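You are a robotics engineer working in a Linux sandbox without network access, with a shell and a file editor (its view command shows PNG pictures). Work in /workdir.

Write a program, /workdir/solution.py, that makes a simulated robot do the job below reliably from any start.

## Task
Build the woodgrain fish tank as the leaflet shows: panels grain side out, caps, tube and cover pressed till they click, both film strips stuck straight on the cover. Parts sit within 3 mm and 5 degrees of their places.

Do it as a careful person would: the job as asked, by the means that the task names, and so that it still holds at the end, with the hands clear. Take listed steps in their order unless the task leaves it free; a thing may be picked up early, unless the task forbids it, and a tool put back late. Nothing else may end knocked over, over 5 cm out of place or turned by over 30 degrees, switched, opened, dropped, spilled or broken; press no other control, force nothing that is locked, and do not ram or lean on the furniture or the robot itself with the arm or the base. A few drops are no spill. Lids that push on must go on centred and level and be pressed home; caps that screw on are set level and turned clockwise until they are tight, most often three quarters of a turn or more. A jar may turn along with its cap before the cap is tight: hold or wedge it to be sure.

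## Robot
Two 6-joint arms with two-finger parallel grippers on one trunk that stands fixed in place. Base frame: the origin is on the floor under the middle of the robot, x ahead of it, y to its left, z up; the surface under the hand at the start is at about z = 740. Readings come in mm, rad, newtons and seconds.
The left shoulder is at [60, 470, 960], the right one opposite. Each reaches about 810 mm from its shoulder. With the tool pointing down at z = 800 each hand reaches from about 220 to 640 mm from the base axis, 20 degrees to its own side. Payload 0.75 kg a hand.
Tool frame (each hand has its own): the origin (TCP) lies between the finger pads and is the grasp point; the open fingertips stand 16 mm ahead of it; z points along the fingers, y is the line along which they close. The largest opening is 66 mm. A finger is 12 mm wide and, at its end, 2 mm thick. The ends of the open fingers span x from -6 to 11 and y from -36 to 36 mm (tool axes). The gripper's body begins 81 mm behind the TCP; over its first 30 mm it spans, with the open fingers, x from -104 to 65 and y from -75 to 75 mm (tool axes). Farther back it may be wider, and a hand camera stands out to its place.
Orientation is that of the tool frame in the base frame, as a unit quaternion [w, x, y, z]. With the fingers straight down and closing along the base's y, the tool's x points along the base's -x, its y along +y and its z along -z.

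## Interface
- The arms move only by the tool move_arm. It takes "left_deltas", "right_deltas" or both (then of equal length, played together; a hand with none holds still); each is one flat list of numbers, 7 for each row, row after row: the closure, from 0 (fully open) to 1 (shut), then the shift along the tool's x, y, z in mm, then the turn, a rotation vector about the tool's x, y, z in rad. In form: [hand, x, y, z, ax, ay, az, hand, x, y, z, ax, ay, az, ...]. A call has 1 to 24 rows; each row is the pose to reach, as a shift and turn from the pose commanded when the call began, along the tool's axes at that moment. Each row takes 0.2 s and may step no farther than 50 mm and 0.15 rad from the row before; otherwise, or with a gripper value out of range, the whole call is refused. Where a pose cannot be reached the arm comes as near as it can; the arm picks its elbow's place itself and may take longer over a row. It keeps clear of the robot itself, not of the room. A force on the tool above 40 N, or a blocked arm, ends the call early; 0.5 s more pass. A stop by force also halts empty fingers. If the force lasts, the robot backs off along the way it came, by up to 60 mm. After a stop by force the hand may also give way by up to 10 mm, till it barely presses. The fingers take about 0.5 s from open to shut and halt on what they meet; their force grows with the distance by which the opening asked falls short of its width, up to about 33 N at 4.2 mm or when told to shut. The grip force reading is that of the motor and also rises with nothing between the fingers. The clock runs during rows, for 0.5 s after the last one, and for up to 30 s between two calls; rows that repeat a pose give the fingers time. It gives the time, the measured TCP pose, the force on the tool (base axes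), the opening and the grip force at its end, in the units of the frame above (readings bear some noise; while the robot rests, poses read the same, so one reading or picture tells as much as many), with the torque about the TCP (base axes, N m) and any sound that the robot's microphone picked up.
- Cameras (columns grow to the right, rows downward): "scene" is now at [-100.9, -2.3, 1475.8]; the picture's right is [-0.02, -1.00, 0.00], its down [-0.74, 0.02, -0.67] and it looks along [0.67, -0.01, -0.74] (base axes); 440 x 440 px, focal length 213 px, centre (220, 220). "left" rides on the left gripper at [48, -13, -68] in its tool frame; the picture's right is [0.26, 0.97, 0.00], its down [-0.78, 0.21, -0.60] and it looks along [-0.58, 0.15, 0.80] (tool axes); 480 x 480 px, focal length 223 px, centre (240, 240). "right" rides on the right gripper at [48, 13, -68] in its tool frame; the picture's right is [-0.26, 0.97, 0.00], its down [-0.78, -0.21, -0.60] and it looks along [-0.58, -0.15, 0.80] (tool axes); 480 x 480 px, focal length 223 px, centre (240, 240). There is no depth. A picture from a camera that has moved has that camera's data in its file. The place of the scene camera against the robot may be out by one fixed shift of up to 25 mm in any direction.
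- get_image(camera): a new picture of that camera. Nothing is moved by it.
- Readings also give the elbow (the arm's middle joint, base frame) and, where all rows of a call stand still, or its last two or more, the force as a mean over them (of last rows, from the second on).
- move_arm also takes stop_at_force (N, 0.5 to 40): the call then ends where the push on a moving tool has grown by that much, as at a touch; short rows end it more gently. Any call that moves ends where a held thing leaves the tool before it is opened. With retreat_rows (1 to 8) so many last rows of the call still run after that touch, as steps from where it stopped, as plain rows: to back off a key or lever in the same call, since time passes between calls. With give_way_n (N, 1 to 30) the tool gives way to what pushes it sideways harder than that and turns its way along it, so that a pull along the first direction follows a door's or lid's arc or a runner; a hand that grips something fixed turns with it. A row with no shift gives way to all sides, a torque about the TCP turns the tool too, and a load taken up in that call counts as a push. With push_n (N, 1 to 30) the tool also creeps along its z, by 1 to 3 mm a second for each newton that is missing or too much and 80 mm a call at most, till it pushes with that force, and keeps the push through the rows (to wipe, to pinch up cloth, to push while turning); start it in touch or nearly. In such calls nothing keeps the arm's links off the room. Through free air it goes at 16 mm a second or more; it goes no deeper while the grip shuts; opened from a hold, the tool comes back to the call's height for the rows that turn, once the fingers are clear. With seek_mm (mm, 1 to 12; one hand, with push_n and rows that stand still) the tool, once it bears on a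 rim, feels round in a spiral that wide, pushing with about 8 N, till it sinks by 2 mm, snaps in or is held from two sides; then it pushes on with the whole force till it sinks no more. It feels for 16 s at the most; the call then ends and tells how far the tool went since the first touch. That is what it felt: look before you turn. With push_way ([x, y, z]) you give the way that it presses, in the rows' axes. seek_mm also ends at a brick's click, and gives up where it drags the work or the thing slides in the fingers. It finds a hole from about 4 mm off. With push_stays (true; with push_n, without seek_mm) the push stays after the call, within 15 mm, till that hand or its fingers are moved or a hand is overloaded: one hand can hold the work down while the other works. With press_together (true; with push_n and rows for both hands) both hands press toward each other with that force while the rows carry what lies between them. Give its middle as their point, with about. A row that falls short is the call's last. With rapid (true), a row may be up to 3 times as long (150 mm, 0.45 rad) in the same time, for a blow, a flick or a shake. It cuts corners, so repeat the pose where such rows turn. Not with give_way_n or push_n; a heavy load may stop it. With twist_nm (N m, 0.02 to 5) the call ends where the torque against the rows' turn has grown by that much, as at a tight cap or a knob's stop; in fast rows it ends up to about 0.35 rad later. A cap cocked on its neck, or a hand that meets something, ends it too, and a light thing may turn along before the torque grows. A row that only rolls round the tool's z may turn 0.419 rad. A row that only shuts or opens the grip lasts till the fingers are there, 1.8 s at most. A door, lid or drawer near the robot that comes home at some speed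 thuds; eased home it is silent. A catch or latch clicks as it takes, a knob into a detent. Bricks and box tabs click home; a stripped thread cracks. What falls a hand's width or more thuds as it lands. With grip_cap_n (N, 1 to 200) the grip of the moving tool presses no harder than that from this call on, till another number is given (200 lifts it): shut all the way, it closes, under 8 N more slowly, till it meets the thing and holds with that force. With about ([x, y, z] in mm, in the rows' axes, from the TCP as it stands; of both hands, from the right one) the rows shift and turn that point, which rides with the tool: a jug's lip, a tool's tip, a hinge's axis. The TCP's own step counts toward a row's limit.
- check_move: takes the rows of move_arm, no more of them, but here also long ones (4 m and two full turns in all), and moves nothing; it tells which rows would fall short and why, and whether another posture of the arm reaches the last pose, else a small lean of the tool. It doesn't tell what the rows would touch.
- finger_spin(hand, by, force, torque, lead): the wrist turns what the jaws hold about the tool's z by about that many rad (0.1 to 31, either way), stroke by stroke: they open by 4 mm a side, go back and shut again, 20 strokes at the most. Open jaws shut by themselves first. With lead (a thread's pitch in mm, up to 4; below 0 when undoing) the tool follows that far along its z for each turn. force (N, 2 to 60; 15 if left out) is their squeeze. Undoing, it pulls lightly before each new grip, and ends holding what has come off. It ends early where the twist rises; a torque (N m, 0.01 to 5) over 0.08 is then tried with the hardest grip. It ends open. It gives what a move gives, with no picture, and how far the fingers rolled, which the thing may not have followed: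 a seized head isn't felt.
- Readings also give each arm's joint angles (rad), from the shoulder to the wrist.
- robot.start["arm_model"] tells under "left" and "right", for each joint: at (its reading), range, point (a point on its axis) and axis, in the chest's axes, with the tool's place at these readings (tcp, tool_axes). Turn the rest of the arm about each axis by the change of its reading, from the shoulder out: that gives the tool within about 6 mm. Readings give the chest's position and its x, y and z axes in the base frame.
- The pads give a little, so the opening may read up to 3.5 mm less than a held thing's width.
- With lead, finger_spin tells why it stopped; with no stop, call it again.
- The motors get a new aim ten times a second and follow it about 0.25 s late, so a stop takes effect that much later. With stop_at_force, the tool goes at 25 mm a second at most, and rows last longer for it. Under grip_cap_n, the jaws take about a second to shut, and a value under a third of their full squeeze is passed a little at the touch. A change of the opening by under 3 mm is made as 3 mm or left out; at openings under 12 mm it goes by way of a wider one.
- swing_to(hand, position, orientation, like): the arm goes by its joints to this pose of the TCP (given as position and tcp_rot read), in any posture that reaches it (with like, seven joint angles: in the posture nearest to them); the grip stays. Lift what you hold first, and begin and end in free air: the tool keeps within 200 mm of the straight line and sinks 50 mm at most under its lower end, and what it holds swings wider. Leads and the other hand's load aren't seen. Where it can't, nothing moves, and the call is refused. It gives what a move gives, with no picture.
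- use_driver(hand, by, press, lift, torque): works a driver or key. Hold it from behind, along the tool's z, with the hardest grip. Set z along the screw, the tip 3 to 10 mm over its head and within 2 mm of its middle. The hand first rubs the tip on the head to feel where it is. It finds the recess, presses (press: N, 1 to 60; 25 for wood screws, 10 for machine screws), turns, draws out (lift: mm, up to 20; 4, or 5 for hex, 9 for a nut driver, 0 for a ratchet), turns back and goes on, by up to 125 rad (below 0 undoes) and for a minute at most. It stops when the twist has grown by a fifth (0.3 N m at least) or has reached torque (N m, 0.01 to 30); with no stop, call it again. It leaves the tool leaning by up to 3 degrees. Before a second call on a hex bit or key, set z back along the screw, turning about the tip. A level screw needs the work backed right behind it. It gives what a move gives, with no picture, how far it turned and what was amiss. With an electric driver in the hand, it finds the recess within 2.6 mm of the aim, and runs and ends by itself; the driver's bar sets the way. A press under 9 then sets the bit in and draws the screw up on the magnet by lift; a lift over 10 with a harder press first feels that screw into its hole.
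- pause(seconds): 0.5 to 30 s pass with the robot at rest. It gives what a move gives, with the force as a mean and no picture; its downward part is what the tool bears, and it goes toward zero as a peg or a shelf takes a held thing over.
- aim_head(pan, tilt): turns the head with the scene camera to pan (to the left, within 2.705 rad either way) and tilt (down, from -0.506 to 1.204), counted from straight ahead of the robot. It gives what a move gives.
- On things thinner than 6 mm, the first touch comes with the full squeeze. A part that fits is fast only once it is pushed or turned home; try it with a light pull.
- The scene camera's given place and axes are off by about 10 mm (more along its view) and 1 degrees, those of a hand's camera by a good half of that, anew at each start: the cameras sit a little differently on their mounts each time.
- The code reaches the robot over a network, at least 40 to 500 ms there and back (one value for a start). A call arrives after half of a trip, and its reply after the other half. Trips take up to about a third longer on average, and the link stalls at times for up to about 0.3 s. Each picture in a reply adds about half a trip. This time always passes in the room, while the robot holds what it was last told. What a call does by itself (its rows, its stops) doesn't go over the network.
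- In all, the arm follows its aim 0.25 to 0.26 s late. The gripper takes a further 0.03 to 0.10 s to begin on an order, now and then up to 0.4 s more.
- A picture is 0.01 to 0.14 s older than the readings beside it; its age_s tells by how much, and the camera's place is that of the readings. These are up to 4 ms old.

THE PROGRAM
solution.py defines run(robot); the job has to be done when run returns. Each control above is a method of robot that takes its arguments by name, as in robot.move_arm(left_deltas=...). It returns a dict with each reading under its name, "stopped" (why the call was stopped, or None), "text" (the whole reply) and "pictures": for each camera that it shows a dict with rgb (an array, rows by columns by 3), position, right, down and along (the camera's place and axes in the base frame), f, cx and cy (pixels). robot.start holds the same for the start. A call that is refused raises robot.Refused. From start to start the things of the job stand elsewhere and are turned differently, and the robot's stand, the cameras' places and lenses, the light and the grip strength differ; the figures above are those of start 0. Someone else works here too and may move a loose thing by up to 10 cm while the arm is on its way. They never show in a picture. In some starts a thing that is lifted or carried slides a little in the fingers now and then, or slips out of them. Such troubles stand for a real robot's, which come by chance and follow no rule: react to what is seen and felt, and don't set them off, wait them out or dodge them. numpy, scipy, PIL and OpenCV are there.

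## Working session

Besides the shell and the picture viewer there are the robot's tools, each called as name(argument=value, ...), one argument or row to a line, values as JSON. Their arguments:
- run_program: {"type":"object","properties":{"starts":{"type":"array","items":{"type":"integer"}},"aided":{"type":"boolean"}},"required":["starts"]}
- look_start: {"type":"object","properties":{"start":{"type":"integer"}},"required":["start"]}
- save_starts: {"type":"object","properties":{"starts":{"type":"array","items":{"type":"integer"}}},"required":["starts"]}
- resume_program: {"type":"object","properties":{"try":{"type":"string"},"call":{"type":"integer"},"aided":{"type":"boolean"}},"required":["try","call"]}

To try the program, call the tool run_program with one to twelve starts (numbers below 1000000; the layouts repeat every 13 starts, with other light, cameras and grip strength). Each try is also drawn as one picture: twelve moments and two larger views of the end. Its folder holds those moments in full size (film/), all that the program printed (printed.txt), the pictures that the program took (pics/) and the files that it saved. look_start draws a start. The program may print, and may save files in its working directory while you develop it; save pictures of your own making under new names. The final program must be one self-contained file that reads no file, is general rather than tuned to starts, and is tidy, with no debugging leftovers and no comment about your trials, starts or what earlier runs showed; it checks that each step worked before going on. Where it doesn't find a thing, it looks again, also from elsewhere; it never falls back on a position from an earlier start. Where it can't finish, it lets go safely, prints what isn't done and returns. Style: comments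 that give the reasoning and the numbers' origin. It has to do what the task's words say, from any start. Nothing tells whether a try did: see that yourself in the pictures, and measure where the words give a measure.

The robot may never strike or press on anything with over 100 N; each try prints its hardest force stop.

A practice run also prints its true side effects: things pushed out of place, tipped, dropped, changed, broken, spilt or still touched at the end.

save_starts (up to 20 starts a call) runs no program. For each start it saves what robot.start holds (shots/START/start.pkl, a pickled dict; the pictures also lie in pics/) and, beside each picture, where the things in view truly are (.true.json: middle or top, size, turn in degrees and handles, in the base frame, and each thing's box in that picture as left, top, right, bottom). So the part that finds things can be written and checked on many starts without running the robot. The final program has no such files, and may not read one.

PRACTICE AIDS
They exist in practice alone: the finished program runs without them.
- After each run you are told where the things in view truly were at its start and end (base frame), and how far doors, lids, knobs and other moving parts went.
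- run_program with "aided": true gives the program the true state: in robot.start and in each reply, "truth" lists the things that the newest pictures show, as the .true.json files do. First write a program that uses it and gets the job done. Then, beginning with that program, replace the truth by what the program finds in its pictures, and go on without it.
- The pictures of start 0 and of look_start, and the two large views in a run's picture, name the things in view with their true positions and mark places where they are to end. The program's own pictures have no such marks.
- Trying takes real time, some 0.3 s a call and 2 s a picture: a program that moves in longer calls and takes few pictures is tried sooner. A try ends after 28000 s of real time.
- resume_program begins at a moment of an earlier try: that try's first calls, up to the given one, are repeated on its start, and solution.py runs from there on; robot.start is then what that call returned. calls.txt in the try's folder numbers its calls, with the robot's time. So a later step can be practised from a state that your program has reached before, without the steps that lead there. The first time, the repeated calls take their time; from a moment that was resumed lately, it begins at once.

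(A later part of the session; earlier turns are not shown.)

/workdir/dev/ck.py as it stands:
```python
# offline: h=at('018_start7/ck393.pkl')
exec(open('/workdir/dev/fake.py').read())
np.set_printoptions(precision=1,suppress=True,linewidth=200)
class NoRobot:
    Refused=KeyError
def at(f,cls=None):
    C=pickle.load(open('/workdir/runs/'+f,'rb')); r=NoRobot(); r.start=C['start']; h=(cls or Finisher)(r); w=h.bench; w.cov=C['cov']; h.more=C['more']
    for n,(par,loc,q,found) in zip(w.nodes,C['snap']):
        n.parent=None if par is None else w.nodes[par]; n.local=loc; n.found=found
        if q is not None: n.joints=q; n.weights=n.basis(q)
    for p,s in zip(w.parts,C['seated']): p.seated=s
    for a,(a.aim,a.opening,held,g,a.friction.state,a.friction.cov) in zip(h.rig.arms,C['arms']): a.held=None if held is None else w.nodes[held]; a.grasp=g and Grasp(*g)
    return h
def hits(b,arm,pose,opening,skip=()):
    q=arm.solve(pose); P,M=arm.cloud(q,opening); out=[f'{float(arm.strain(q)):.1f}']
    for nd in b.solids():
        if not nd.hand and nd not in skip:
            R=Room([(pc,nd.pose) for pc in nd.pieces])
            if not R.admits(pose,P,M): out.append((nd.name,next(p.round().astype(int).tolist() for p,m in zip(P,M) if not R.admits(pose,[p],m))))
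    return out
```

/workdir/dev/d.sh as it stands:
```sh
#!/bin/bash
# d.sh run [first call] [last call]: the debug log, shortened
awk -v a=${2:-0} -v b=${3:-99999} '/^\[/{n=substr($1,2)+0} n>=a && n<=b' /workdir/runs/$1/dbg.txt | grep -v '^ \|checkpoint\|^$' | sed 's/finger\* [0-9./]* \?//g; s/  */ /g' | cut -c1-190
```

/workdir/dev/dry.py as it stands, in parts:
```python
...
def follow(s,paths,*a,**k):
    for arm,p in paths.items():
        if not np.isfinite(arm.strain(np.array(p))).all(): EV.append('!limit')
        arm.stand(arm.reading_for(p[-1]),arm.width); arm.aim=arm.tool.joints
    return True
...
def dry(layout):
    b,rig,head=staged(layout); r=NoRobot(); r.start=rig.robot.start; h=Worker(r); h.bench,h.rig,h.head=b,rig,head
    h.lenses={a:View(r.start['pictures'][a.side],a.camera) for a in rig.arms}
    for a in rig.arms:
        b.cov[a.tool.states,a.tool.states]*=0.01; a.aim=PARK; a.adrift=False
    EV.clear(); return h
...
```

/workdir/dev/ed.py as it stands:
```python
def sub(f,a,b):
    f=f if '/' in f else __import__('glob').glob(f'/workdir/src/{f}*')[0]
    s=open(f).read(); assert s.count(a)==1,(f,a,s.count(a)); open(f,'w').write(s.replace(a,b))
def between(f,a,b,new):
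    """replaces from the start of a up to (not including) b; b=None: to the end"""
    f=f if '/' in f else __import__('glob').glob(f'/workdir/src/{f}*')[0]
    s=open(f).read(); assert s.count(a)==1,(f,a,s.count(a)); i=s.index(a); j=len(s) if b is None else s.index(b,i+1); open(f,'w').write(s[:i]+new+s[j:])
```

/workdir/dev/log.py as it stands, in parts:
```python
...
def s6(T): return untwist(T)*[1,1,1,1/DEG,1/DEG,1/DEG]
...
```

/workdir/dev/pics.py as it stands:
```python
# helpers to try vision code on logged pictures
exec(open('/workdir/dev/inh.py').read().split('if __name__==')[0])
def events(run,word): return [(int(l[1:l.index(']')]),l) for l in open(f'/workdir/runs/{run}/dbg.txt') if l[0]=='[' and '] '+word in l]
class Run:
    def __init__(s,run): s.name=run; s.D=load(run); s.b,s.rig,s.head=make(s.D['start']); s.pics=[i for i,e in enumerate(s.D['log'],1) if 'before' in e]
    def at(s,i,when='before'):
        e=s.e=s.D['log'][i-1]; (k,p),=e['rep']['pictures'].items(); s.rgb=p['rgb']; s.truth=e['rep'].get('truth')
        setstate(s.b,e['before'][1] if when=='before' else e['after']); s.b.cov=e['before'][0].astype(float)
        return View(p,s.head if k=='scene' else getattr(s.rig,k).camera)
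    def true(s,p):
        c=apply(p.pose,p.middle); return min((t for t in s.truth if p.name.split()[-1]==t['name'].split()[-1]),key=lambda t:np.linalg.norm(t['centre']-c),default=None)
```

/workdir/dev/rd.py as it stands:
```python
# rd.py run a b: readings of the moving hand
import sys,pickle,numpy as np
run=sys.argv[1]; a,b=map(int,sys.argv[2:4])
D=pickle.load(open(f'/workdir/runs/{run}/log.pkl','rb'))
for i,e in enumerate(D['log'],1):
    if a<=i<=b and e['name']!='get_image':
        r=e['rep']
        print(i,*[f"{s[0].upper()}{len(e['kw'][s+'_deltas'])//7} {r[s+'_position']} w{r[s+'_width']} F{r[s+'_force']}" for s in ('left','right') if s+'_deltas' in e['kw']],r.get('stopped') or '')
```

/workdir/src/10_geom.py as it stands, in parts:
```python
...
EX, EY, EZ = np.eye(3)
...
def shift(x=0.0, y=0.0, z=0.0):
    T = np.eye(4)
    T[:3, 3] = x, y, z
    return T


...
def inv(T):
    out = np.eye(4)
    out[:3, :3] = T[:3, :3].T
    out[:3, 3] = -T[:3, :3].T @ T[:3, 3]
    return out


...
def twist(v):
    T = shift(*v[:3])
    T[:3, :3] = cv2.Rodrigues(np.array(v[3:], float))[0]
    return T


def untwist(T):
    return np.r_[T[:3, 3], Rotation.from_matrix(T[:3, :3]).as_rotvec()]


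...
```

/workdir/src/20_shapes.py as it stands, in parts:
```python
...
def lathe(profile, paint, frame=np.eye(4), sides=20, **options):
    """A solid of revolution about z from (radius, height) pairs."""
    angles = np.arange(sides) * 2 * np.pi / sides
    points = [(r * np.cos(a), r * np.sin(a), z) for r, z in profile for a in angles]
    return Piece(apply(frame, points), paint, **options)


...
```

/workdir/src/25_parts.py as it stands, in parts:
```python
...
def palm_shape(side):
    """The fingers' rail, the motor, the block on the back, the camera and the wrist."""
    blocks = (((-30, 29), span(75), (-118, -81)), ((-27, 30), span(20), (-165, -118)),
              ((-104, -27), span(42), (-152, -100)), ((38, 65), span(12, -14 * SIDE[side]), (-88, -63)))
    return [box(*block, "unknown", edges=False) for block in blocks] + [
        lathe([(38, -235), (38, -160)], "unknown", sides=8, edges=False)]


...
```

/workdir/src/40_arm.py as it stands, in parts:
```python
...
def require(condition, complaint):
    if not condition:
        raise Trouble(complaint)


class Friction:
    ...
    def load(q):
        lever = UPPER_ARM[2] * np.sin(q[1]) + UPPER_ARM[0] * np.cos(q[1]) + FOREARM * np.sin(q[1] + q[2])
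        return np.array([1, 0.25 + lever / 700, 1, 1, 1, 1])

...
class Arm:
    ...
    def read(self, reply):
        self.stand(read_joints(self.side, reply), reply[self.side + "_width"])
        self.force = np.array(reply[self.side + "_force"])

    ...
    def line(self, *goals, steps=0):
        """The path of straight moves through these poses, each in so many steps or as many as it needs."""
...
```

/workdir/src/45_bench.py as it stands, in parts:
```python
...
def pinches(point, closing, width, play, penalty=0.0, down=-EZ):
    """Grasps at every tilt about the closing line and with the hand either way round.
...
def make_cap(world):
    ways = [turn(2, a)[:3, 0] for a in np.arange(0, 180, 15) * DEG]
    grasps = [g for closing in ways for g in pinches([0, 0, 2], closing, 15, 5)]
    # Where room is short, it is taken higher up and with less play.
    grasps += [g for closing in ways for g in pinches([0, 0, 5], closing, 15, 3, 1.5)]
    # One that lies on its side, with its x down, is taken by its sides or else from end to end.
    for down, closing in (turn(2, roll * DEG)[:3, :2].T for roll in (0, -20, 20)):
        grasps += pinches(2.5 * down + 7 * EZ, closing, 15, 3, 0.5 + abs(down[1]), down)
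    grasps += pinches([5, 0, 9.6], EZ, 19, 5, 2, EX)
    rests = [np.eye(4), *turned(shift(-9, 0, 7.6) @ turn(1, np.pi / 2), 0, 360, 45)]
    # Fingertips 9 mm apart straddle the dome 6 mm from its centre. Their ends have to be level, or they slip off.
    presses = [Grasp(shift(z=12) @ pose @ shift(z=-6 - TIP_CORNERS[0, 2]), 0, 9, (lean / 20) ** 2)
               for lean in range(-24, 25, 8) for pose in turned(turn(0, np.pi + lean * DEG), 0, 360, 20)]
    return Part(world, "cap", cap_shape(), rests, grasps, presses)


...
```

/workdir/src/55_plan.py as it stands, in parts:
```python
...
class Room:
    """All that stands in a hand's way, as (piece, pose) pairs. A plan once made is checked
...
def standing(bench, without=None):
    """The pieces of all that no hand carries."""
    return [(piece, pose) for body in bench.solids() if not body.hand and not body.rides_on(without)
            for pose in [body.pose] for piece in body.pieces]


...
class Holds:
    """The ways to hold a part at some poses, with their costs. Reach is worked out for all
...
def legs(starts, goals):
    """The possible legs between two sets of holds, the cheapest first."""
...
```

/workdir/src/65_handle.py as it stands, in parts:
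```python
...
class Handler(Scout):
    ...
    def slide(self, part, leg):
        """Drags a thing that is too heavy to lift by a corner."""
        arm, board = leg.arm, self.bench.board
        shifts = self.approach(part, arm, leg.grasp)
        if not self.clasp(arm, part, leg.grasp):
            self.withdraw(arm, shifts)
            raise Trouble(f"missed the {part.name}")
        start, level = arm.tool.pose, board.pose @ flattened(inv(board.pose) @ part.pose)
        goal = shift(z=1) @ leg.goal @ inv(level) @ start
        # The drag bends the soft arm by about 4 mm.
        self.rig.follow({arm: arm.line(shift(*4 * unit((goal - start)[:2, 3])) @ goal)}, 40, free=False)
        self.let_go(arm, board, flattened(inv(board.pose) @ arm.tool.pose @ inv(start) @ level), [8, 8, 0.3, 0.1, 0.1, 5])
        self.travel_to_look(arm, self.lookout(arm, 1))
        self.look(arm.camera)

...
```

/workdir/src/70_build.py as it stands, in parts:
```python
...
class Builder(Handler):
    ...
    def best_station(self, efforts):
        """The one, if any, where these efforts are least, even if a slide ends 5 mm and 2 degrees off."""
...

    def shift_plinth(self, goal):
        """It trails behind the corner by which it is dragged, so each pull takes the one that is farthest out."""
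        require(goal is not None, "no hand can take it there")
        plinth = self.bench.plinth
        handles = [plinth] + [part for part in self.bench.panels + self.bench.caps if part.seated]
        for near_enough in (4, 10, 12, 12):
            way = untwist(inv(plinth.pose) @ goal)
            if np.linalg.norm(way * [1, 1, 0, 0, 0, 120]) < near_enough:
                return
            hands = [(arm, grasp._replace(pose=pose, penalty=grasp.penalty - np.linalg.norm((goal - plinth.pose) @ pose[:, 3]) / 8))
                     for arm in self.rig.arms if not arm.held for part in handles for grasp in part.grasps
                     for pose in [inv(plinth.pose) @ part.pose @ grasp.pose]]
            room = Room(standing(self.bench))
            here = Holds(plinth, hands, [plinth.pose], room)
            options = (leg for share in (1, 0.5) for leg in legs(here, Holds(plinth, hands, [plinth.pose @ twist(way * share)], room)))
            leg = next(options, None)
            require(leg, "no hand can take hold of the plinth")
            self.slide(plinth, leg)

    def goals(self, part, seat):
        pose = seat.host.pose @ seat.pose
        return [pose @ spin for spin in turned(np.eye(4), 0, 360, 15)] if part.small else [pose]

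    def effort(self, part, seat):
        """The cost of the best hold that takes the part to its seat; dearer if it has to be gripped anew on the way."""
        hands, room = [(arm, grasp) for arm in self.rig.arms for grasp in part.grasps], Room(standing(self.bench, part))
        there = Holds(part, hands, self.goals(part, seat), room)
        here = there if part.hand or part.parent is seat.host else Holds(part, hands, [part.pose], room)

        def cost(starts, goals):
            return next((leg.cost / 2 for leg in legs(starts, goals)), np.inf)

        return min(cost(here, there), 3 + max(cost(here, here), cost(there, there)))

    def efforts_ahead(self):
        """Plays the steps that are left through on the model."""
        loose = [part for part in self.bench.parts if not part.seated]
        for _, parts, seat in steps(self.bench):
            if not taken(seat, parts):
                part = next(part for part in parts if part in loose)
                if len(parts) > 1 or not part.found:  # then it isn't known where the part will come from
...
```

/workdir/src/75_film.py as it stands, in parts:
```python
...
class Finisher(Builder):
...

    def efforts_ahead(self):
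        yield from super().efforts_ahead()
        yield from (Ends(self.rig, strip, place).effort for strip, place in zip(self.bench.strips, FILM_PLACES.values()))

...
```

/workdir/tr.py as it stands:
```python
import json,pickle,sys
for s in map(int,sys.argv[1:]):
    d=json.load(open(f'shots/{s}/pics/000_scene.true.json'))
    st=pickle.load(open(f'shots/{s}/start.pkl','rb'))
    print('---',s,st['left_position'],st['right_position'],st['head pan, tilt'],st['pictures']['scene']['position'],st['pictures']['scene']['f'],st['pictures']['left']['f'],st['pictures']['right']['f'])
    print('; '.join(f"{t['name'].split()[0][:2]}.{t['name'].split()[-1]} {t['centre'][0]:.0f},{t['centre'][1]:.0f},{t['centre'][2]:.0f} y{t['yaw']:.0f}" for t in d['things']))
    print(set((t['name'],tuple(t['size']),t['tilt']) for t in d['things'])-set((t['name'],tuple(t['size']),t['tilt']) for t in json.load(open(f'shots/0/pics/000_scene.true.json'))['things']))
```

```bash
cd /workdir && cat > /tmp/e.py <<'EOF'
exec(open('/workdir/dev/ed.py').read())
between('70','        there = Holds(part, hands, self.goals(part, seat), room)','    def efforts_ahead','''
        def cost(starts, goals):
            return next((leg.cost / 2 for leg in legs(starts, goals)), np.inf)

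        if part.hand or part.parent is seat.host:
            there = Holds(part, hands, self.goals(part, seat)[:1], room)
            return cost(there, there)
        here, there = Holds(part, hands, [part.pose], room), Holds(part, hands, self.goals(part, seat), room)
        return min(cost(here, there), 3 + max(cost(here, here), cost(there, there)))

''')
sub('65','''        # The drag bends the soft arm by about 4 mm.
        self.rig.follow({arm: arm.line(shift(*4 * unit''','''        # The drag bends the soft arm by about 2 mm.
        self.rig.follow({arm: arm.line(shift(*2 * unit''')
between('70','    def shift_plinth','    def goals','''    def shift_plinth(self, goal):
        """It trails behind the corner by which it is dragged, so each pull takes the one that is farthest out.
        Once the tank is in, only the caps can be gripped; it swings freely round those, so the pulls are short."""
        require(goal is not None, "no hand can take it there")
        bench, plinth = self.bench, self.bench.plinth
        handles = [plinth] + [part for part in bench.panels + bench.caps if part.seated]
        for near_enough in (4, 10, 12, 12):
            way = untwist(inv(plinth.pose) @ goal)
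            far = np.linalg.norm(way * [1, 1, 0, 0, 0, 120])
            if far < near_enough:
                return
            way *= min(15 / far, 1) if bench.tank.seated else 1
            hands = [(arm, grasp._replace(pose=pose, penalty=grasp.penalty + 2 * part.small - lead / 8))
                     for arm in self.rig.arms if not arm.held for part in handles for grasp in part.grasps
                     for pose in [inv(plinth.pose) @ part.pose @ grasp.pose]
                     for lead in [np.linalg.norm((goal - plinth.pose) @ pose[:, 3])]]
            room = Room(standing(bench))
            here = Holds(plinth, hands, [plinth.pose], room)
            options = (leg for share in (1, 0.5) for leg in legs(here, Holds(plinth, hands, [plinth.pose @ twist(way * share)], room)))
            leg = next(options, None)
            require(leg, "no hand can take hold of the plinth")
            self.slide(plinth, leg)

''')
EOF
python3 /tmp/e.py && cat > /tmp/p.py <<'EOF'
exec(open('/workdir/dev/dry.py').read())
import cProfile,pstats
h=dry(3)
pr=cProfile.Profile(); pr.enable(); st=h.best_station(h.efforts_ahead); pr.disable()
print(s6(inv(h.bench.board.pose)@st))
pstats.Stats(pr).sort_stats('cumtime').print_stats(18)
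EOF
python3 /tmp/p.py | cut -c1-150
```

```text
[32.  0.  0.  0.  0. -8.]
         22502027 function calls (22415312 primitive calls) in 32.149 seconds

   Ordered by: cumulative time
   List reduced from 245 to 18 due to restriction <18>

   ncalls  tottime  percall  cumtime  percall filename:lineno(function)
        1    0.002    0.002   32.149   32.149 <string>:61(best_station)
      262    0.004    0.000   31.723    0.121 <string>:65(total_at)
     1013    0.002    0.000   31.696    0.031 <string>:124(efforts_ahead)
      954    0.048    0.000   26.711    0.028 <string>:127(efforts_ahead)
      692    0.055    0.000   26.566    0.038 <string>:114(effort)
      980    0.003    0.000   23.831    0.024 <string>:118(cost)
     1672    0.001    0.000   23.828    0.014 {built-in method builtins.next}
     1773    0.001    0.000   23.827    0.013 <string>:119(<genexpr>)
     1773    0.095    0.000   23.826    0.013 <string>:171(legs)
    19715    0.118    0.000   23.632    0.001 <string>:155(confirm)
    51461    5.821    0.000   17.029    0.000 <string>:15(admits)
    31345    0.131    0.000   15.572    0.000 <string>:25(admits_arm)
    18984    0.115    0.000   14.574    0.001 <string>:127(way_out)
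  1164397    9.970    0.000    9.970    0.000 {method 'reduce' of 'numpy.ufunc' objects}
     7362    0.006    0.000    9.060    0.001 {built-in method builtins.all}
    17177    0.088    0.000    7.672    0.000 <string>:29(crowds)
    14850    0.022    0.000    5.501    0.000 <string>:136(<genexpr>)
       89    0.002    0.000    4.985    0.056 <string>:126(<genexpr>)
```

```bash
cd /workdir && python3 dev/fs.py 034 033 032; cat dev/fw.py; python3 dev/fw.py 034_start69 490 560
```

```text
034_start57 [-0.   1.   0.5] -1 [-0.8  0.4  0.3] -1 seen 0.4,-0.3 -1.,-1.6
034_start61 [-0.9  1.3  0.5] 0 [0.  1.3 0.9] 0 seen -0.9,-0.6 0.3,0.8
034_start68 [-2.  -0.4  0.5] 1 seen -1.7,-1.6
034_start69 [ 2.  -2.2 -0.5] 0 [ 0.   1.3 -0.5] 0 seen 1.8,-3.1 0.9,-0.8
034_start71 [0.  0.2 0.5] 0 [0.7 1.2 0.2] 0 seen -0.3,0.5 0.6,0.4
034_start77 [-1.   0.3 -0.5] 0 [0.7 0.4 0.2] 0 seen -0.9,0.1 0.7,-2.6
034_start79 [ 2.  -0.7 -0.5] 0 [ 0.   0.9 -0.5] 1 seen 1.8,-0.5 0.5,1.1
034_start86 [-1.4  2.2  0.5] 0 [-0.2  0.3 -0.3] 0 seen -2.,1.9 -1.1,0.7
033_start58 [0.  0.8 0.5] 0 [0.7 1.3 0.2] 0 seen -0.7,-1.3 0.2,-0.6
033_start61 [-0.8  1.4 -0.5] 0 seen -0.9,2.8
033_start62 [0.2 2.2 0.5] 1 [2.1 0.1 0.2] 1 seen 0.9,2.1 1.7,-0.6
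033_start63 [0.  0.  0.5] 1 [ 1.3 -0.6 -0.4] 0 seen -0.1,-0.1 0.8,-1.2
033_start64 [ 0.  -0.6 -0.5] 0 [ 0.7 -0.6  0.2] 0 seen 0.5,-0.3 1.4,-0.4
033_start73 [ 2.1 -0.3  0.5] 0 [2.  0.8 0.3] 0 seen 1.2,-1.6 1.6,0.
032_start56 [-1.   2.  -0.5] 0 [-0.7  0.   0.2] 0 seen -0.5,1.7 -0.1,-0.1
032_start57 [-0.   1.   0.5] 1 seen -0.4,1.3
032_start59 [ 1.  -0.2  0.5] 0 [2.1 1.3 0.2] 0 seen 0.9,0.1 1.8,0.3
032_start60 [1.  0.2 0.5] -1 [ 0.  -1.3 -0.5] -1 seen 0.4,0.2 -0.1,-1.9
032_start63 [-1.  -0.9  0.5] 0 seen -1.3,-0.6
032_start65 [1.  1.  0.5] 0 [ 0.7 -1.   0.2] 0 seen 0.3,1.6 1.1,-1.5
032_start66 [ 0.9 -1.3  0.5] 0 [ 0.6 -1.2  0.4] 0 seen 0.6,-0.9 0.8,-0.8
# fw.py run a b: film moves with widths and the true strips
import sys,pickle,re,numpy as np
D=pickle.load(open(f'/workdir/runs/{sys.argv[1]}/log.pkl','rb')); a,b=map(int,sys.argv[2:4])
T={}
for l in open(f'/workdir/runs/{sys.argv[1]}/dbg.txt'):
    m=re.match(r'\[(\d+)\] (move \(.*?\]|see_strip \S+|__init__.*|TROUBLE.*)',l)
    if m: T[int(m[1])]=re.sub(r' +',' ',re.sub(r'(\.\d)\d+',r'\1',m[2].replace('np.float64','')))
for i,e in enumerate(D['log'],1):
    r=e['rep']
    if a<=i<=b and (i in T): print(i,T[i],r.get('left_width',''),r.get('right_width',''),*[np.round(r[s+'_force']).astype(int) for s in ('left','right') if s+'_force' in r],*[(*map(int,t['centre']),t['tilt']) for t in r.get('truth') or [] if 'strip' in t['name']])
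490 move (0, -9, 24) [ 0.4 -0.4 23.3 0. -0. 0.7] 0.0 0.0 [ 1  0 -1] [1 0 0] (312, 99, 792, 0) (365, 99, 772, 0)
491 move (0, -12, 40) [-0.3 0.2 38.8 -0.9 0.1 0.9] 0.0 0.0 [ 1 -1 -1] [ 2  1 -1] (311, 99, 804, 2) (365, 99, 772, 0)
492 move (0, -6, 55) [-0.4 0. 53. 0.1 0.1 0.7] 0.0 0.0 [ 0  0 -1] [ 0  0 -2] (311, 99, 822, 1) (365, 99, 772, 0)
493 move (0, -1, 55) [-0.7 0.2 54.3 -0.2 -0. 0.7] 0.0 0.0 [-2 -1  0] [1 2 0] (311, 99, 834, 1) (365, 99, 772, 0)
494 move (0, (0.6), 55) [-0. -0.9 56. -0.4 0.1 0.6] 0.0 0.0 [ 1 -3  0] [ 1  4 -1] (312, 98, 835, 1) (365, 99, 772, 0)
495 move (0, (0.6), 55) [-0.8 -0. 55.6 -0.4 0.2 0.8] 0.0 0.0 [ 0 -4 -1] [ 0  3 -1] (311, 99, 835, 1) (365, 99, 772, 0)
496 move (0, (0.9), 55) [-0. -0.3 56.3 -0.2 -0.1 0.7] 0.0 0.0 [-1 -4 -1] [ 2  2 -1] (312, 99, 835, 1) (365, 99, 772, 0)
497 move (0, (0.7), 55) [-1.7 -0.3 55.8 0.1 0.2 0.6] 0.0 0.0 [-1 -4  0] [2 4 0] (310, 99, 834, 0) (365, 99, 772, 0)
498 move (0, -6, 55) [ 0.7 -0.4 54.7 0.3 -0.1 0.4] 0.0 0.0 [ 1 -1  0] [1 0 0] (313, 99, 823, 1) (365, 99, 772, 0)
500 move (0, -6, 55) [-0.2 0.4 51.3 -0.9 0.4 0.6] 0.0 0.0 [0 1 1] [-2 -2 -1] (522, 81, 961, 1) (365, 99, 772, 0)
501 move (0, -1, 30) [-0.3 -1.1 29.2 -1. 0. 0.8] 0.0 0.0 [ 1 -1  0] [ 0  0 -1] (522, 80, 947, 1) (365, 99, 772, 0)
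502 move (0, (0.7), 14) [-1.4 -1.5 14. -0.2 0.2 0.8] 0.0 0.0 [ 2 -3  0] [0 0 0] (521, 80, 932, 0) (365, 99, 772, 0)
503 move (0, (0.7), 10) [-2.2 -0.5 8.9 0.7 0.1 0.8] 0.0 0.0 [-3 -2  0] [ 2  2 -1] (521, 81, 927, 1) (365, 99, 772, 0)
505 see_strip 0.7   (521, 81, 927, 1) (365, 99, 772, 0)
506 move (0, (0.0), 7) [-1.9 -0.8 6.6 0.5 0.3 0.3] 0.0 0.0 [ 1 -2 -1] [4 4 1] (522, 81, 924, 0) (365, 99, 772, 0)
507 move (0, (0.1), 4.5) [-2. -0.6 3.4 -0.2 0.3 0.7] 0.0 0.0 [-2 -2  0] [5 4 0] (522, 82, 921, 1) (365, 99, 772, 0)
508 move (0, (0.0), 2.5) [-1.6 0. 2.2 0.2 0.2 0.6] 0.0 0.0 [-4 -1 -1] [2 3 0] (522, 82, 920, 0) (365, 99, 772, 0)
509 move (0, (-0.0), -1) [-1. 0. 1.1 0.4 0.2 0.5] 0.0 0.0 [-5  0 -1] [0 0 0] (522, 82, 918, 0) (365, 99, 772, 0)
511 see_strip 0.7   (522, 82, 919, 0) (365, 99, 772, 0)
512 move (0, -9, 24) [ 0.1 0.3 19.7 -0.1 0.3 0.3] 0.0 0.0 [ 0  1 -2] [4 2 0] (522, 82, 929, 1) (365, 99, 772, 0)
515 move (0, -1, 30) [-3.3 -0.7 25.8 0.6 0.4 -0.5] 0.0 0.0 [ 3 -4  0] [-3  1 -2] (517, 79, 938, 2) (365, 99, 772, 0)
516 move (0, (-1.8), 14) [-1.2 0.3 11.7 0.5 0. -0.4] 0.0 0.0 [ 0 -2  0] [0 1 0] (520, 80, 931, 1) (365, 99, 772, 0)
517 move (0, (0.1), 10) [-1.4 0.7 10.2 0.1 -0.2 -0.3] 0.0 0.0 [-3 -2 -1] [-2  1 -2] (520, 80, 930, 1) (365, 99, 772, 0)
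519 see_strip 0.7   (520, 80, 930, 1) (365, 99, 772, 0)
520 move (0, (0.2), 7) [-1.5 0.3 5. 1.9 0.2 -0.3] 0.0 0.0 [ 1 -2 -1] [-1  2 -1] (519, 80, 924, 2) (365, 99, 772, 0)
521 move (0, (0.2), 4.5) [ 0.2 1.2 5.4 -0.8 -0.3 -0.4] 0.0 0.0 [ 2 -2 -1] [6 4 1] (521, 81, 926, 2) (365, 99, 772, 0)
522 move (0, (0.2), 2.5) [-0.6 -0.3 5.8 0.2 -0.4 -0.6] 0.0 0.0 [-1 -1 -1] [-2  1 -2] (519, 79, 925, 1) (365, 99, 772, 0)
523 move (0, (0.5), -1) [-0.9 -0.2 2.6 -0. -0.1 -0.5] 0.0 0.0 [ 0 -3  1] [ 0  2 -1] (519, 80, 920, 0) (365, 99, 772, 0)
525 see_strip 0.7   (519, 80, 920, 0) (365, 99, 772, 0)
557 see_strip 0.9   (519, 77, 912, 2) (365, 99, 772, 0)
558 __init__ [(0, 180), (0, 0)]  66.0 66.0 [ 0  0 -1] [1 0 2] (519, 77, 912, 2) (365, 99, 772, 0)
```

```bash
cd /workdir && dev/d.sh 034_start71 60 80; grep -n "leant" runs/034_start71/dbg.txt | cut -c1-300; grep -l leant runs/03*/dbg.txt runs/02[5-9]*/dbg.txt; cat dev/near.py | tail -20; cat dev/ov.py | head -5
```

```text
[60] look l 0.91/393 long panel* 0.85/105
[61] look r 0.96/708 long panel* 0.96/90
[63] look r 0.97/718 long panel* 1.00/89
[63] height 42.3 at [-2.6 1.8 37. -3. 1.3 -0.4] +-1.1 
[65] look l 0.93/378 long panel* 0.87/94
[66] look r 0.97/722 long panel* 0.99/92
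[68] look r 0.97/709 long panel* 1.00/82
[68] height 33.0 at [ 0.4 0.6 28.4 -2.6 0.4 -0.1] +-1.1 
[70] >> None | the left wrist leant on something, up to 9 N
[70] push 3 tip [575. 28.3 788.1] force [ 1.6 -0.7 1.5] 2s
[71] look r 0.97/620 long panel* 1.00/35
[71] height 1.2 at [1. 0.4 1.1 0. 0.3 0. ] +-1.5 
[72] >> None | the left wrist leant on something, up to 7 N
[72] push 0.15 tip [574.9 27.6 789. ] force [-5.3 1.7 1.3] 2s
[75] look r 0.97/643
[75] SEATED [ 0.4 0.1 -0.1 0. 0.2 0. ]
[75] ===== 3 advance long panel clock None
[75] plan_route long panel left 2.5 at [ 0. 46. 36.] dir [ 0. -0.1 -1. ] to [446. -28. 758.] 
[75] pick long panel left
[79] look l 0.91/532
50:[70]   >> None | the left wrist leant on something, up to 9 N
54:[72]   >> None | the left wrist leant on something, up to 7 N
runs/034_start71/dbg.txt
runs/029_start55/dbg.txt
# near.py run calls..: the model's least gaps between each arm and other things
exec(open('/workdir/dev/pics.py').read())
def gaps(R,i):
    R.at(i,'after'); out=[]
    for e in R.D['log'][:i][::-1]:
        if 'left_width' in e['rep']: break
    for arm in R.rig.arms: arm.width=e['rep'][arm.side+'_width']
    for arm in R.rig.arms:
        P=arm.cloud(arm.tool.angles,arm.width)[0]; W=apply(arm.tool.pose,P); r=np.r_[np.zeros(len(P)-8),np.full(8,42)]
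        for nd in R.b.solids():
            if nd.hand is not arm.tool:
                d=np.min([(apply(inv(nd.pose),W)@pc.normals.T+pc.offsets).max(1)-r for pc in nd.pieces],0)
                out.append((round(d.min()),arm.side[0],nd.name+'*'*bool(nd.hand),P[d.argmin()].round().astype(int).tolist()))
    return sorted(out)
if __name__=='__main__':
    R=Run(sys.argv[1])
    for i in map(int,sys.argv[2:]): print(i,*gaps(R,i)[:7])
# ov.py run cols size call[:name[:half]][-] ...   pictures with the fitted edges ('-' at the end: without)
exec(open('/workdir/dev/replay.py').read())
def setstate(b,snap):
    N=[n for n in b.nodes if len(snap)==len(b.nodes) or n is not b.platform]
    for n,(par,loc,q,found) in zip(N,snap):
```

```bash
cd /workdir && python3 dev/near.py 034_start71 71; python3 - <<'EOF'
import pickle
D=pickle.load(open('/workdir/runs/034_start71/log.pkl','rb'))
print(D['log'][69]['rep']['text'])
for t in D['log'][70]['rep']['truth']: print(t['name'],t['centre'],t.get('yaw'),t.get('tilt'))
EOF
grep -n leant runs/029_start55/dbg.txt | cut -c1-200; grep plan_route runs/034_start71/dbg.txt | head -3; python3 dev/ov.py 034_start71 1 700 71
```

```text
71 (1, 'l', 'tank', [30, 12, -156]) (2, 'l', 'plinth', [28, 6, -50]) (28, 'l', 'board', [10, 2, 14]) (37, 'l', 'table', [10, 2, 14]) (46, 'l', 'long panel', [29, -52, -118]) (57, 'r', 'palm*', [10, 33, 14]) (63, 'l', 'finger*', [-20, -75, -100])
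clock: 180.9
left_position: [586.2, 42.0, 801.6]
left_tcp_rot: [0.324, 0.573, 0.688, -0.306]
left_force: [1.6, -0.7, 1.5]
left_mean force: [1.96, -0.95, 1.02]
left_ft_torque: [-0.05, 0.07, -0.01]
left_width: 2.7
left_gripper_force: 33.0
left_joint angles: [0.489, 1.127, 0.0, 0.829, 1.037, 0.866, -1.484]
left_elbow: [322.1, 331.0, 1035.1]
right_position: [451.9, -5.3, 941.2]
right_tcp_rot: [0.127, 0.903, 0.291, 0.291]
right_force: [0.1, 0.0, 0.2]
right_mean force: [-0.28, -0.96, -0.2]
right_ft_torque: [0.06, 0.01, 0.01]
right_width: 65.7
right_gripper_force: 0.0
right_joint angles: [1.052, 0.766, 0.0, 0.918, -0.621, 1.23, -2.569]
right_elbow: [183.9, -251.8, 1135.0]
left joints allow a turn about the tool's z of: [1.571, -4.538]
the left wrist leant on something, up to 9 N
chest position: [-0.1, -0.1, 959.9]
chest axes: [[1.0, 0.0, 0.0], [0.0, 1.0, 0.0001], [0.0, -0.0001, 1.0]]
head pan, tilt: [-0.035, 0.827]
fish tank plinth [516.0, -25.0, 777.0] -85.0 0
long woodgrain panel [582.0, -19.0, 777.0] 95.0 0
long woodgrain panel [483.0, 280.0, 777.0] -90.0 5
short woodgrain panel [369.0, 280.0, 777.0] -90.0 5
short woodgrain panel [407.0, 280.0, 777.0] -90.0 5
small clear tank [587.0, 270.0, 809.0] -90.0 0
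small tank hood [627.0, -358.0, 764.0] 102.0 0
small woodgrain film strip [360.0, 0.0, 772.0] -90.0 0
small woodgrain film strip [415.0, 0.0, 772.0] -90.0 0
corner cap [327.0, -169.0, 758.0] -146.0 0
corner cap [559.0, -188.0, 758.0] -172.0 0
corner cap [492.0, -154.0, 758.0] 127.0 0
corner cap [618.0, -175.0, 758.0] -91.0 0
lamp tube [385.0, -300.0, 768.0] -90.0 0
light cover [467.0, -300.0, 764.0] -90.0 0
green project board [495.0, 0.0, 744.0] -90.0 0
79:[110]   >> None | the left wrist leant on something, up to 6 N
[42] plan_route long panel left 5.6 at [  0. -51.  36.] dir [ 0.   0.7 -0.7] to [580. -17. 757.] 
[42] plan_route long panel  
[51] plan_route long panel left 3.4 at [  0. -52.  36.] dir [ 0.   0.7 -0.7] to [580. -17. 756.] 
```

View /workdir/v/a.png

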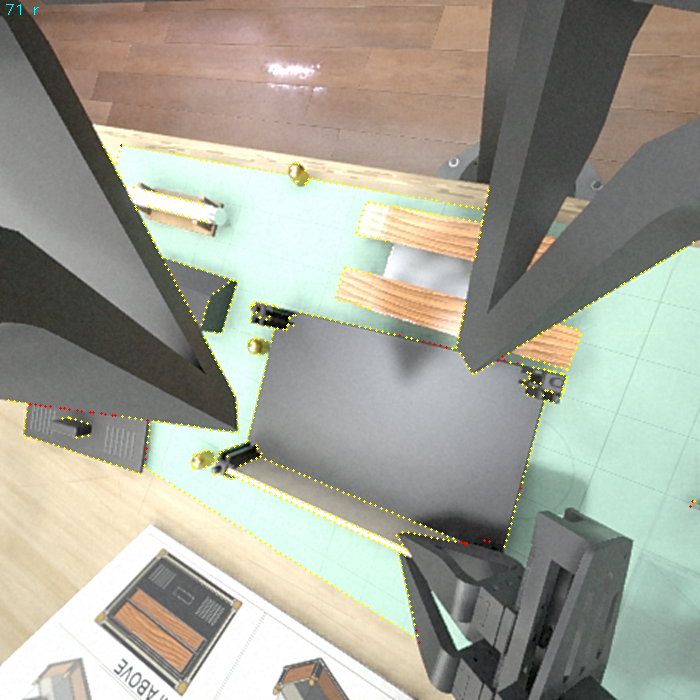

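```bash
cd /workdir && python3 - <<'EOF'
exec(open('/workdir/dev/ed.py').read())
sub('25','lathe([(38, -235), (38, -160)]','lathe([(44, -235), (44, -150)]')
EOF
dev/d.sh 034_start57 262 430 | grep -v '\] look' | cut -c1-170; cat dev/tr.py | head -3
```

```text
[262] inspect cap right
[271] find cap True [ 179. -229. -1. 11. 90. -11.] 
[271] TROUBLE the cap needed a closer look
[273] plan_route cap 
[273] plan_route cap right 2.0 at [-13. -5. 2.] dir [0.7 0.3 0.6] to [394. -49. 757.] + right 1.0 at [-15. 0. 12.] dir [ 0.9 0. -0.5] to [404. -9. 797.] 31s
[273] pick cap right
[281] clasp False width 21.1 off [ 178.9 -234.3 11.8 -153.4 27.7 -55.7] 2s
[282] TROUBLE missed the cap
[284] plan_route cap 
[284] plan_route cap right 2.4 at [-15. 0. 1.] dir [0.7 0. 0.7] to [354. -90. 757.] + right 0.8 at [-15. 0. 12.] dir [ 0.9 0. -0.5] to [404. -9. 797.] 30s
[284] pick cap right
[287] inspect cap right
[295] find cap True [ 183. -220. -2. -4. 90. 4.] 
[295] TROUBLE the cap needed a closer look
[296] plan_route cap 
[296] plan_route cap right 1.6 at [-14. 0. 2.] dir [0.8 0. 0.6] to [ 327. -103. 757.] + right 0.8 at [-15. 0. 12.] dir [ 0.9 0. -0.5] to [404. -9. 798.] 31s
[296] pick cap right
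[304] clasp True width 14.4 off [ 2.5 0. -1.8 0. 0.4 0. ] 
[306] plan_route cap 
[306] plan_route cap right 0.4 at [-11. -0. 1.] dir [0.8 0. 0.6] to [ 327. -103. 757.] + right 0.7 at [-15. 0. 10.] dir [ 0.9 0. -0.4] to [404. -8. 798.] 21s
[306] set_down right
[316] plan_route cap right 0.8 at [-15. 0. 12.] dir [ 0.9 0. -0.5] to [404. -9. 798.] 
[316] pick cap right
[323] clasp True width 14.4 off [-0.1 0. -0.5 0. -0.1 0. ] 
[325] plan_route cap right 0.4 at [-14. 0. 11.] dir [ 0.9 -0. -0.5] to [404. -9. 798.] 
[325] insert right
[336] TROUBLE the cap has turned in the fingers
[338] plan_route cap right 0.4 at [-14. -0. 11.] dir [ 0.9 -0. -0.5] to [404. -9. 797.] 
[338] put_aside right
[338] plan_route cap right 0.4 at [-14. -0. 11.] dir [ 0.9 -0. -0.5] to [314. -90. 757.] 
[338] set_down right
[347] plan_route cap right 0.8 at [-14. 0. 12.] dir [ 0.9 0. -0.5] to [404. -9. 797.] 
[347] pick cap right
[355] clasp True width 13.3 off [-0.3 0. 0.2 0. -0.1 0. ] 
[356] >> stopped in row 6 (right hand): the held thing left the tool; the commanded pose is now the measured one | 
[356] TROUBLE stopped on the way
[359] search
[371] find cap True [-130. -199. 8. 34. 85. -34.] 
[371] plan_route cap right 1.3 at [-14. 5. 12.] dir [ 0.8 -0.3 -0.5] to [404. -9. 798.] 
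[371] pick cap right
[376] clasp True width 14.4 off [-0. 0. -0.7 -0. -0. -0. ] 
[378] plan_route cap right 0.6 at [-13. 5. 11.] dir [ 0.8 -0.3 -0.5] to [404. -9. 798.] 
[378] insert right
[386] TROUBLE the cap has turned in the fingers
[388] plan_route cap right 0.6 at [-13. 5. 11.] dir [ 0.8 -0.3 -0.5] to [404. -9. 798.] 
[388] put_aside right
[388] plan_route cap right 0.5 at [-13. 5. 11.] dir [ 0.8 -0.3 -0.5] to [320. -87. 757.] 
[388] set_down right
[396] plan_route cap right 1.2 at [-13. 5. 12.] dir [ 0.8 -0.3 -0.5] to [404. -9. 798.] 
[396] pick cap right
[403] clasp True width 13.3 off [-0.8 0. -0.3 0. -0.1 0. ] 
[404] >> stopped in row 3 (right hand): the held thing left the tool; the commanded pose is now the measured one | 
[404] TROUBLE stopped on the way
[408] search
[420] find cap True [-120. -190. 8. 70. 69. -70.] 
[420] plan_route cap right 2.2 at [-14. 5. 12.] dir [ 0.8 -0.3 -0.5] to [404. -9. 798.] 
[420] pick cap right
[427] clasp True width 14.8 off [ 0.2 0. 1.1 0. -0. 0. ] 
[429] plan_route cap right 1.1 at [-14. 5. 12.] dir [ 0.8 -0.3 -0.5] to [404. -9. 798.] 
[429] insert right
# tr.py run name [a b]: changes of the true poses of things with that name
import sys,pickle,numpy as np
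D=pickle.load(open(f'/workdir/runs/{sys.argv[1]}/log.pkl','rb')); seen=[]
```

```bash
cd /workdir && python3 dev/tr.py 034_start57 cap 300 430 | cut -c1-200 | head -50; dev/d.sh 034_start57 338 356; python3 dev/rd.py 034_start57 350 356
```

```text
306 corner cap 636 -126 789 yaw -84 tilt 89
310 corner cap 329 -99 808 yaw 45 tilt 89
316 corner cap 323 -100 757 yaw 45 tilt 90
325 corner cap 323 -99 804 yaw 45 tilt 90
330 corner cap 410 -10 849 yaw -59 tilt 1
335 corner cap 408 -13 822 yaw -59 tilt 1
347 corner cap 326 -100 757 yaw -134 tilt 90
360 corner cap 322 -105 757 yaw -136 tilt 90
378 corner cap 323 -105 802 yaw -136 tilt 90
381 corner cap 411 -11 855 yaw -55 tilt 1
391 corner cap 326 -100 807 yaw -179 tilt 89
429 corner cap 324 -101 799 yaw -180 tilt 91
[338] plan_route cap right 0.4 at [-14. -0. 11.] dir [ 0.9 -0. -0.5] to [404. -9. 797.] 
[338] put_aside right
[338] plan_route cap right 0.4 at [-14. -0. 11.] dir [ 0.9 -0. -0.5] to [314. -90. 757.] 
[338] set_down right
[341] look r 0.87/261 cover 0.69/29 cap* 0.88/16
[347] look r 0.92/298 cover 0.69/32
[347] plan_route cap right 0.8 at [-14. 0. 12.] dir [ 0.9 0. -0.5] to [404. -9. 797.] 
[347] pick cap right
[351] look r 0.96/480
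[355] clasp True width 13.3 off [-0.3 0. 0.2 0. -0.1 0. ] 
[356] >> stopped in row 6 (right hand): the held thing left the tool; the commanded pose is now the measured one | 
[356] TROUBLE stopped on the way
350 R4 [325.6, -105.5, 812.8] w65.9 F[0.1, 0.0, -0.7] 
352 R4 [325.8, -105.1, 812.9] w21.4 F[0.6, 1.8, -0.7] 
353 R7 [322.7, -102.4, 772.2] w21.4 F[1.0, -0.1, -0.5] 
354 R4 [324.1, -104.4, 770.5] w21.4 F[-0.2, -0.1, 0.3] 
355 R4 [323.8, -104.0, 770.6] w13.3 F[1.5, 0.1, 0.2] 
356 R7 [323.2, -105.7, 815.3] w0.0 F[-0.3, 0.0, -2.4] stopped in row 6 (right hand): the held thing left the tool; the commanded pose is now the measured one
```

```bash
cd /workdir && python3 - <<'EOF'
exec(open('/workdir/dev/ed.py').read())
sub('45','''    # One that lies on its side, with its x down, is taken by its sides or else from end to end.
''','''    # One that lies on its side, with its x down, is taken by its sides, so near its top that the
    # fingertips don't stick out under it once it is upright; or else from end to end.
''')
sub('45','pinches(2.5 * down + 7 * EZ, closing,','pinches((5.5 - 8 * abs(down[1])) * down + 10.5 * EZ, closing,')
EOF
dev/d.sh 034_start68 100 170 | cut -c1-170; python3 dev/tr.py 034_start68 panel 100 200
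```

```text
[101] clasp True width 2.8 off [-0.6 0. -1.4 0. 0.1 0. ] 2s
[104] plan_route long panel right 3.6 at [ 0. 50. 34.] dir [ 0. -0.7 -0.7] to [584. 2. 758.] 
[104] insert right
[106] look r 0.96/589 long panel* 0.91/193
[109] look l 0.99/454 long panel* 0.99/73
[111] look r 0.95/590 long panel* 0.94/197 short panel 0.62/8
[112] look l 0.97/478 long panel* 1.00/104
[114] look l 0.96/473 long panel* 0.93/92
[114] height 31.5 at [-0.4 0.4 30.6 -0.5 0.2 -0. ] +-0.7 
[116] push 3 tip [579.7 -42. 784.3] force [4.2 2.9 5.5] 
[117] look l 0.99/386 long panel* 1.00/42
[117] height 1.1 at [ 1. -0.1 0.9 -0.1 -0.2 -0. ] +-1.1 
[118] push 0.15 tip [579.9 -41.7 784.4] force [-0.6 0.4 2.4] 2s
[121] look l 0.97/425
[121] SEATED [ 0.4 -0. -0.1 0. 0.1 -0.1]
[121] ===== 3 advance long panel clock None
[121] plan_route long panel left 2.1 at [ 0. 16. 36.] dir [ 0. -0.1 -1. ] to [449. 10. 758.] 
[121] pick long panel left
[125] look l 0.96/501
[127] clasp True width 2.8 off [0.6 0. 0.3 0. 0.1 0. ] 
[129] look l 0.84/505 long panel* 0.80/190
[129] plan_route long panel left 0.5 at [-0. 15. 37.] dir [ 0. -0.1 -1. ] to [448. 10. 758.] 
[129] insert left
[131] look l 0.74/556 long panel* 0.61/191 long panel 0.00/39
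[134] look r 0.86/539 long panel* 0.86/135 film strip(LOST) 0.04/25
[136] look l 0.72/430 long panel* 0.60/188 long panel 0.00/31
[137] look r 0.92/485 long panel* 0.93/119
[139] look r 0.90/511 long panel* 0.93/144
[139] height 31.6 at [ 0.2 0.9 31.5 -0. -0.3 -0.3] +-0.7 
[141] push 3 tip [448.7 24.7 785.1] force [1.1 0.7 4.2] 
[142] look r 0.86/423 long panel* 0.77/93 film strip 0.41/39 cap 0.67/9
[142] height 0.0 at [-0.2 0.8 -0.2 0.1 0.1 -0.1] +-1.0 
[143] push 0.15 tip [448.3 24.7 784.5] force [ 3.8 -3.7 3.4] 2s
[146] look r 0.89/456 film strip 0.38/39
[146] SEATED [-0.3 0.1 -0. 0. 0. -0.1]
[146] ===== 4 advance short panel clock None
[146] search
[149] look s 0.89/227 tank 0.61/38
[152] look l 0.95/795
[154] look l 0.95/702 cap 0.62/8
[157] look r 0.98/740
[159] look r 0.94/682 hood 0.65/17
[160] find film strip True [-135. -0. 23. 0. 1. 0.] 
[160] plan_route short panel 
[160] plan_route short panel 
[160] plan_route short panel left 1.5 at [ 0. -37. 36.] dir [ 0. 0.8 -0.6] to [380. -80. 950.] + right 0.3 at [ 0. 18. 36.] dir [ 0. -0.4 -0.9] to [ 509. -101. 758.] 3s
[160] plan_route short panel left 1.3 at [ 0. -37. 36.] dir [ 0. 0.8 -0.6] to [380. -80. 950.] + right 0.3 at [ 0. 18. 36.] dir [ 0. -0.4 -0.9] to [ 509. -101. 758.] 3s
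[160] pick short panel left
[162] look l 0.90/258 short panel 0.69/77
[165] clasp True width 2.8 off [-0.8 0. 0.3 0. -0.2 0. ] 2s
[167] look l 0.60/225 short panel* 0.89/37 short panel(LOST) 0.11/84
[167] search
[169] look s 0.86/232 tank 0.56/39 short panel* 0.00/0
106 dgrain panel 582 -4 837 yaw 86 tilt 1
111 dgrain panel 582 -3 825 yaw 86 tilt 4
114 dgrain panel 583 -4 808 yaw 86 tilt 1
117 dgrain panel 582 -4 777 yaw 86 tilt 1
129 dgrain panel 478 281 833 yaw -90 tilt 4
129 dgrain panel 365 280 777 yaw -90 tilt 5
129 dgrain panel 403 281 777 yaw -90 tilt 5
129  panel stand 424 281 758 yaw -90 tilt 0
131 dgrain panel 446 7 840 yaw -94 tilt 2
136 dgrain panel 448 5 825 yaw -94 tilt 3
139 dgrain panel 448 6 808 yaw -94 tilt 0
142 dgrain panel 448 6 777 yaw -94 tilt 0
167 dgrain panel 363 281 777 yaw -90 tilt 10
167 dgrain panel 402 280 837 yaw -90 tilt 4
169 dgrain panel 286 579 1064 yaw -50 tilt 33
178 dgrain panel 374 64 961 yaw 150 tilt 45
187 dgrain panel 508 -106 838 yaw -4 tilt 2
192 dgrain panel 510 -106 827 yaw -4 tilt 6
195 dgrain panel 506 -106 804 yaw -4 tilt 1
198 dgrain panel 507 -106 777 yaw -4 tilt 1
```

```bash
cd /workdir && dev/d.sh 034_start68 344 400 | cut -c1-150; python3 dev/tr.py 034_start68 cap 340 440
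```

```text
[344] clasp True width 15.0 off [-0.7 0. -0.7 0. -0.1 -0. ] 
[346] look r 0.95/350 cap* 0.71/21
[346] plan_route cap right 0.9 at [-1. -5. 19.] dir [ 0.2 0.6 -0.8] to [450. 118. 799.] 
[346] insert right
[348] look r 0.90/437 cap* 0.77/26
[350] look l 0.88/674 film strip 0.60/15 cap* 0.50/8
[352] look r 0.87/474 cap* 0.78/27
[353] look l 0.87/634 film strip 0.30/10 cap* 0.50/12
[355] look l 0.89/618 film strip 0.25/8 cap* 0.88/8
[355] height 8.1 at [ 1.3 0.9 8. 0.1 -0.1 -0.2] +-1.1 
[356] push 4 tip [449.9 116.2 812.9] force [ 0.9 -0.2 2.4] 4s
[357] push 6 tip [449.7 115.8 812. ] force [ 0.4 0.8 10. ] 
[357] height 2.0 at [-1.1 -1.7 1.9 -0.4 0. -0.2] +-1.2 
[358] look l 0.87/606 cap* 0.82/11
[358] height 2.4 at [-0.6 -0.9 2.3 -1. 0.2 -0.5] +-1.5 
[359] push 3 tip [449.9 116.2 811.8] force [4.5 7.7 9.3] 
[360] push 8 tip [450. 116.4 811.7] force [ 2.4 3.1 12.1] 
[361] push 12 tip [449.7 115.7 811.8] force [ 0.3 1.2 13.2] 
[362] push 16 tip [449.7 115.4 811.9] force [ 2.2 2.2 13.5] 
[363] look l 0.88/602 film strip 0.25/8 cap* 1.00/7
[363] height 2.4 at [-0.5 -0.9 2.3 -0.6 -0. -0.4] +-1.8 
[364] push 0.15 tip [449.2 115.6 811.6] force [6.2 7.8 4.6] 
[367] look l 0.87/652 film strip 0.25/12
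[367] SEATED [ 0.4 -0.4 1. 0.2 0. -0. ]
[367] press_home cap
[370] look l 0.93/671
[376] push 3 tip [451.2 116.5 822.9] force [-0.4 1.7 6.8] 
[377] push 8 tip [450.9 116.5 822.5] force [-0.5 0. 11. ] 
[378] push 12 tip [449.8 116.6 821.4] force [ 1.6 -4.5 17.2] 
[379] push 16 tip [449.8 116.4 821.4] force [-2.6 1.8 17.2] 
[380] push 20 tip [449.8 116.6 821.2] force [-1.9 -0.7 20.9] 2s
[381] push 24 tip [449.7 116.6 821.2] force [-1.1 -0.8 23.3] 
[382] push 28 tip [449.6 116.9 821.2] force [ 1.2 -1.3 26.3] 
[383] push 32 tip [449.9 116.6 821. ] force [ 4.3 -4.9 33.5] 
[384] push 36 tip [449.6 117.1 820.9] force [ 6. -6.9 34.8] 
[385] push 0.15 tip [450.4 116.9 823.7] force [-5.7 4.9 -0.1] 
[387] look l 0.93/601
[387] TROUBLE the cap won't click
[388] plan_route cap left 0.1 at [-1. 1. 19.] dir [ 0.1 -0.1 -1. ] to [451. 116. 798.] 
[388] pick cap left
[391] look l 0.88/634 short panel 0.00/8 film strip 0.46/37 cap 0.69/13 cap 0.67/9 cap 0.68/22
[391] inspect cap left
[394] look l 0.94/550 cap(LOST) 0.00/0
[396] look l 0.92/342 cap(LOST) 0.00/0
[399] look l 0.88/435 film strip 0.69/26 cap(LOST) 0.00/0
[399] find cap True [-43. 112. 48. -0. -0. 7.] 
[399] TROUBLE the cap needed a closer look
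346 corner cap 563 -138 804 yaw 163 tilt 0
348 corner cap 449 114 845 yaw 147 tilt 1
352 corner cap 454 112 824 yaw 147 tilt 0
355 corner cap 454 114 815 yaw 147 tilt 1
358 corner cap 451 112 808 yaw 147 tilt 0
410 corner cap 452 113 854 yaw 150 tilt 0
412 corner cap 451 112 851 yaw 135 tilt 1
418 corner cap 452 112 820 yaw 135 tilt 1
438 corner cap 591 -174 802 yaw 11 tilt 0
440 corner cap 434 -100 851 yaw 85 tilt 1
```

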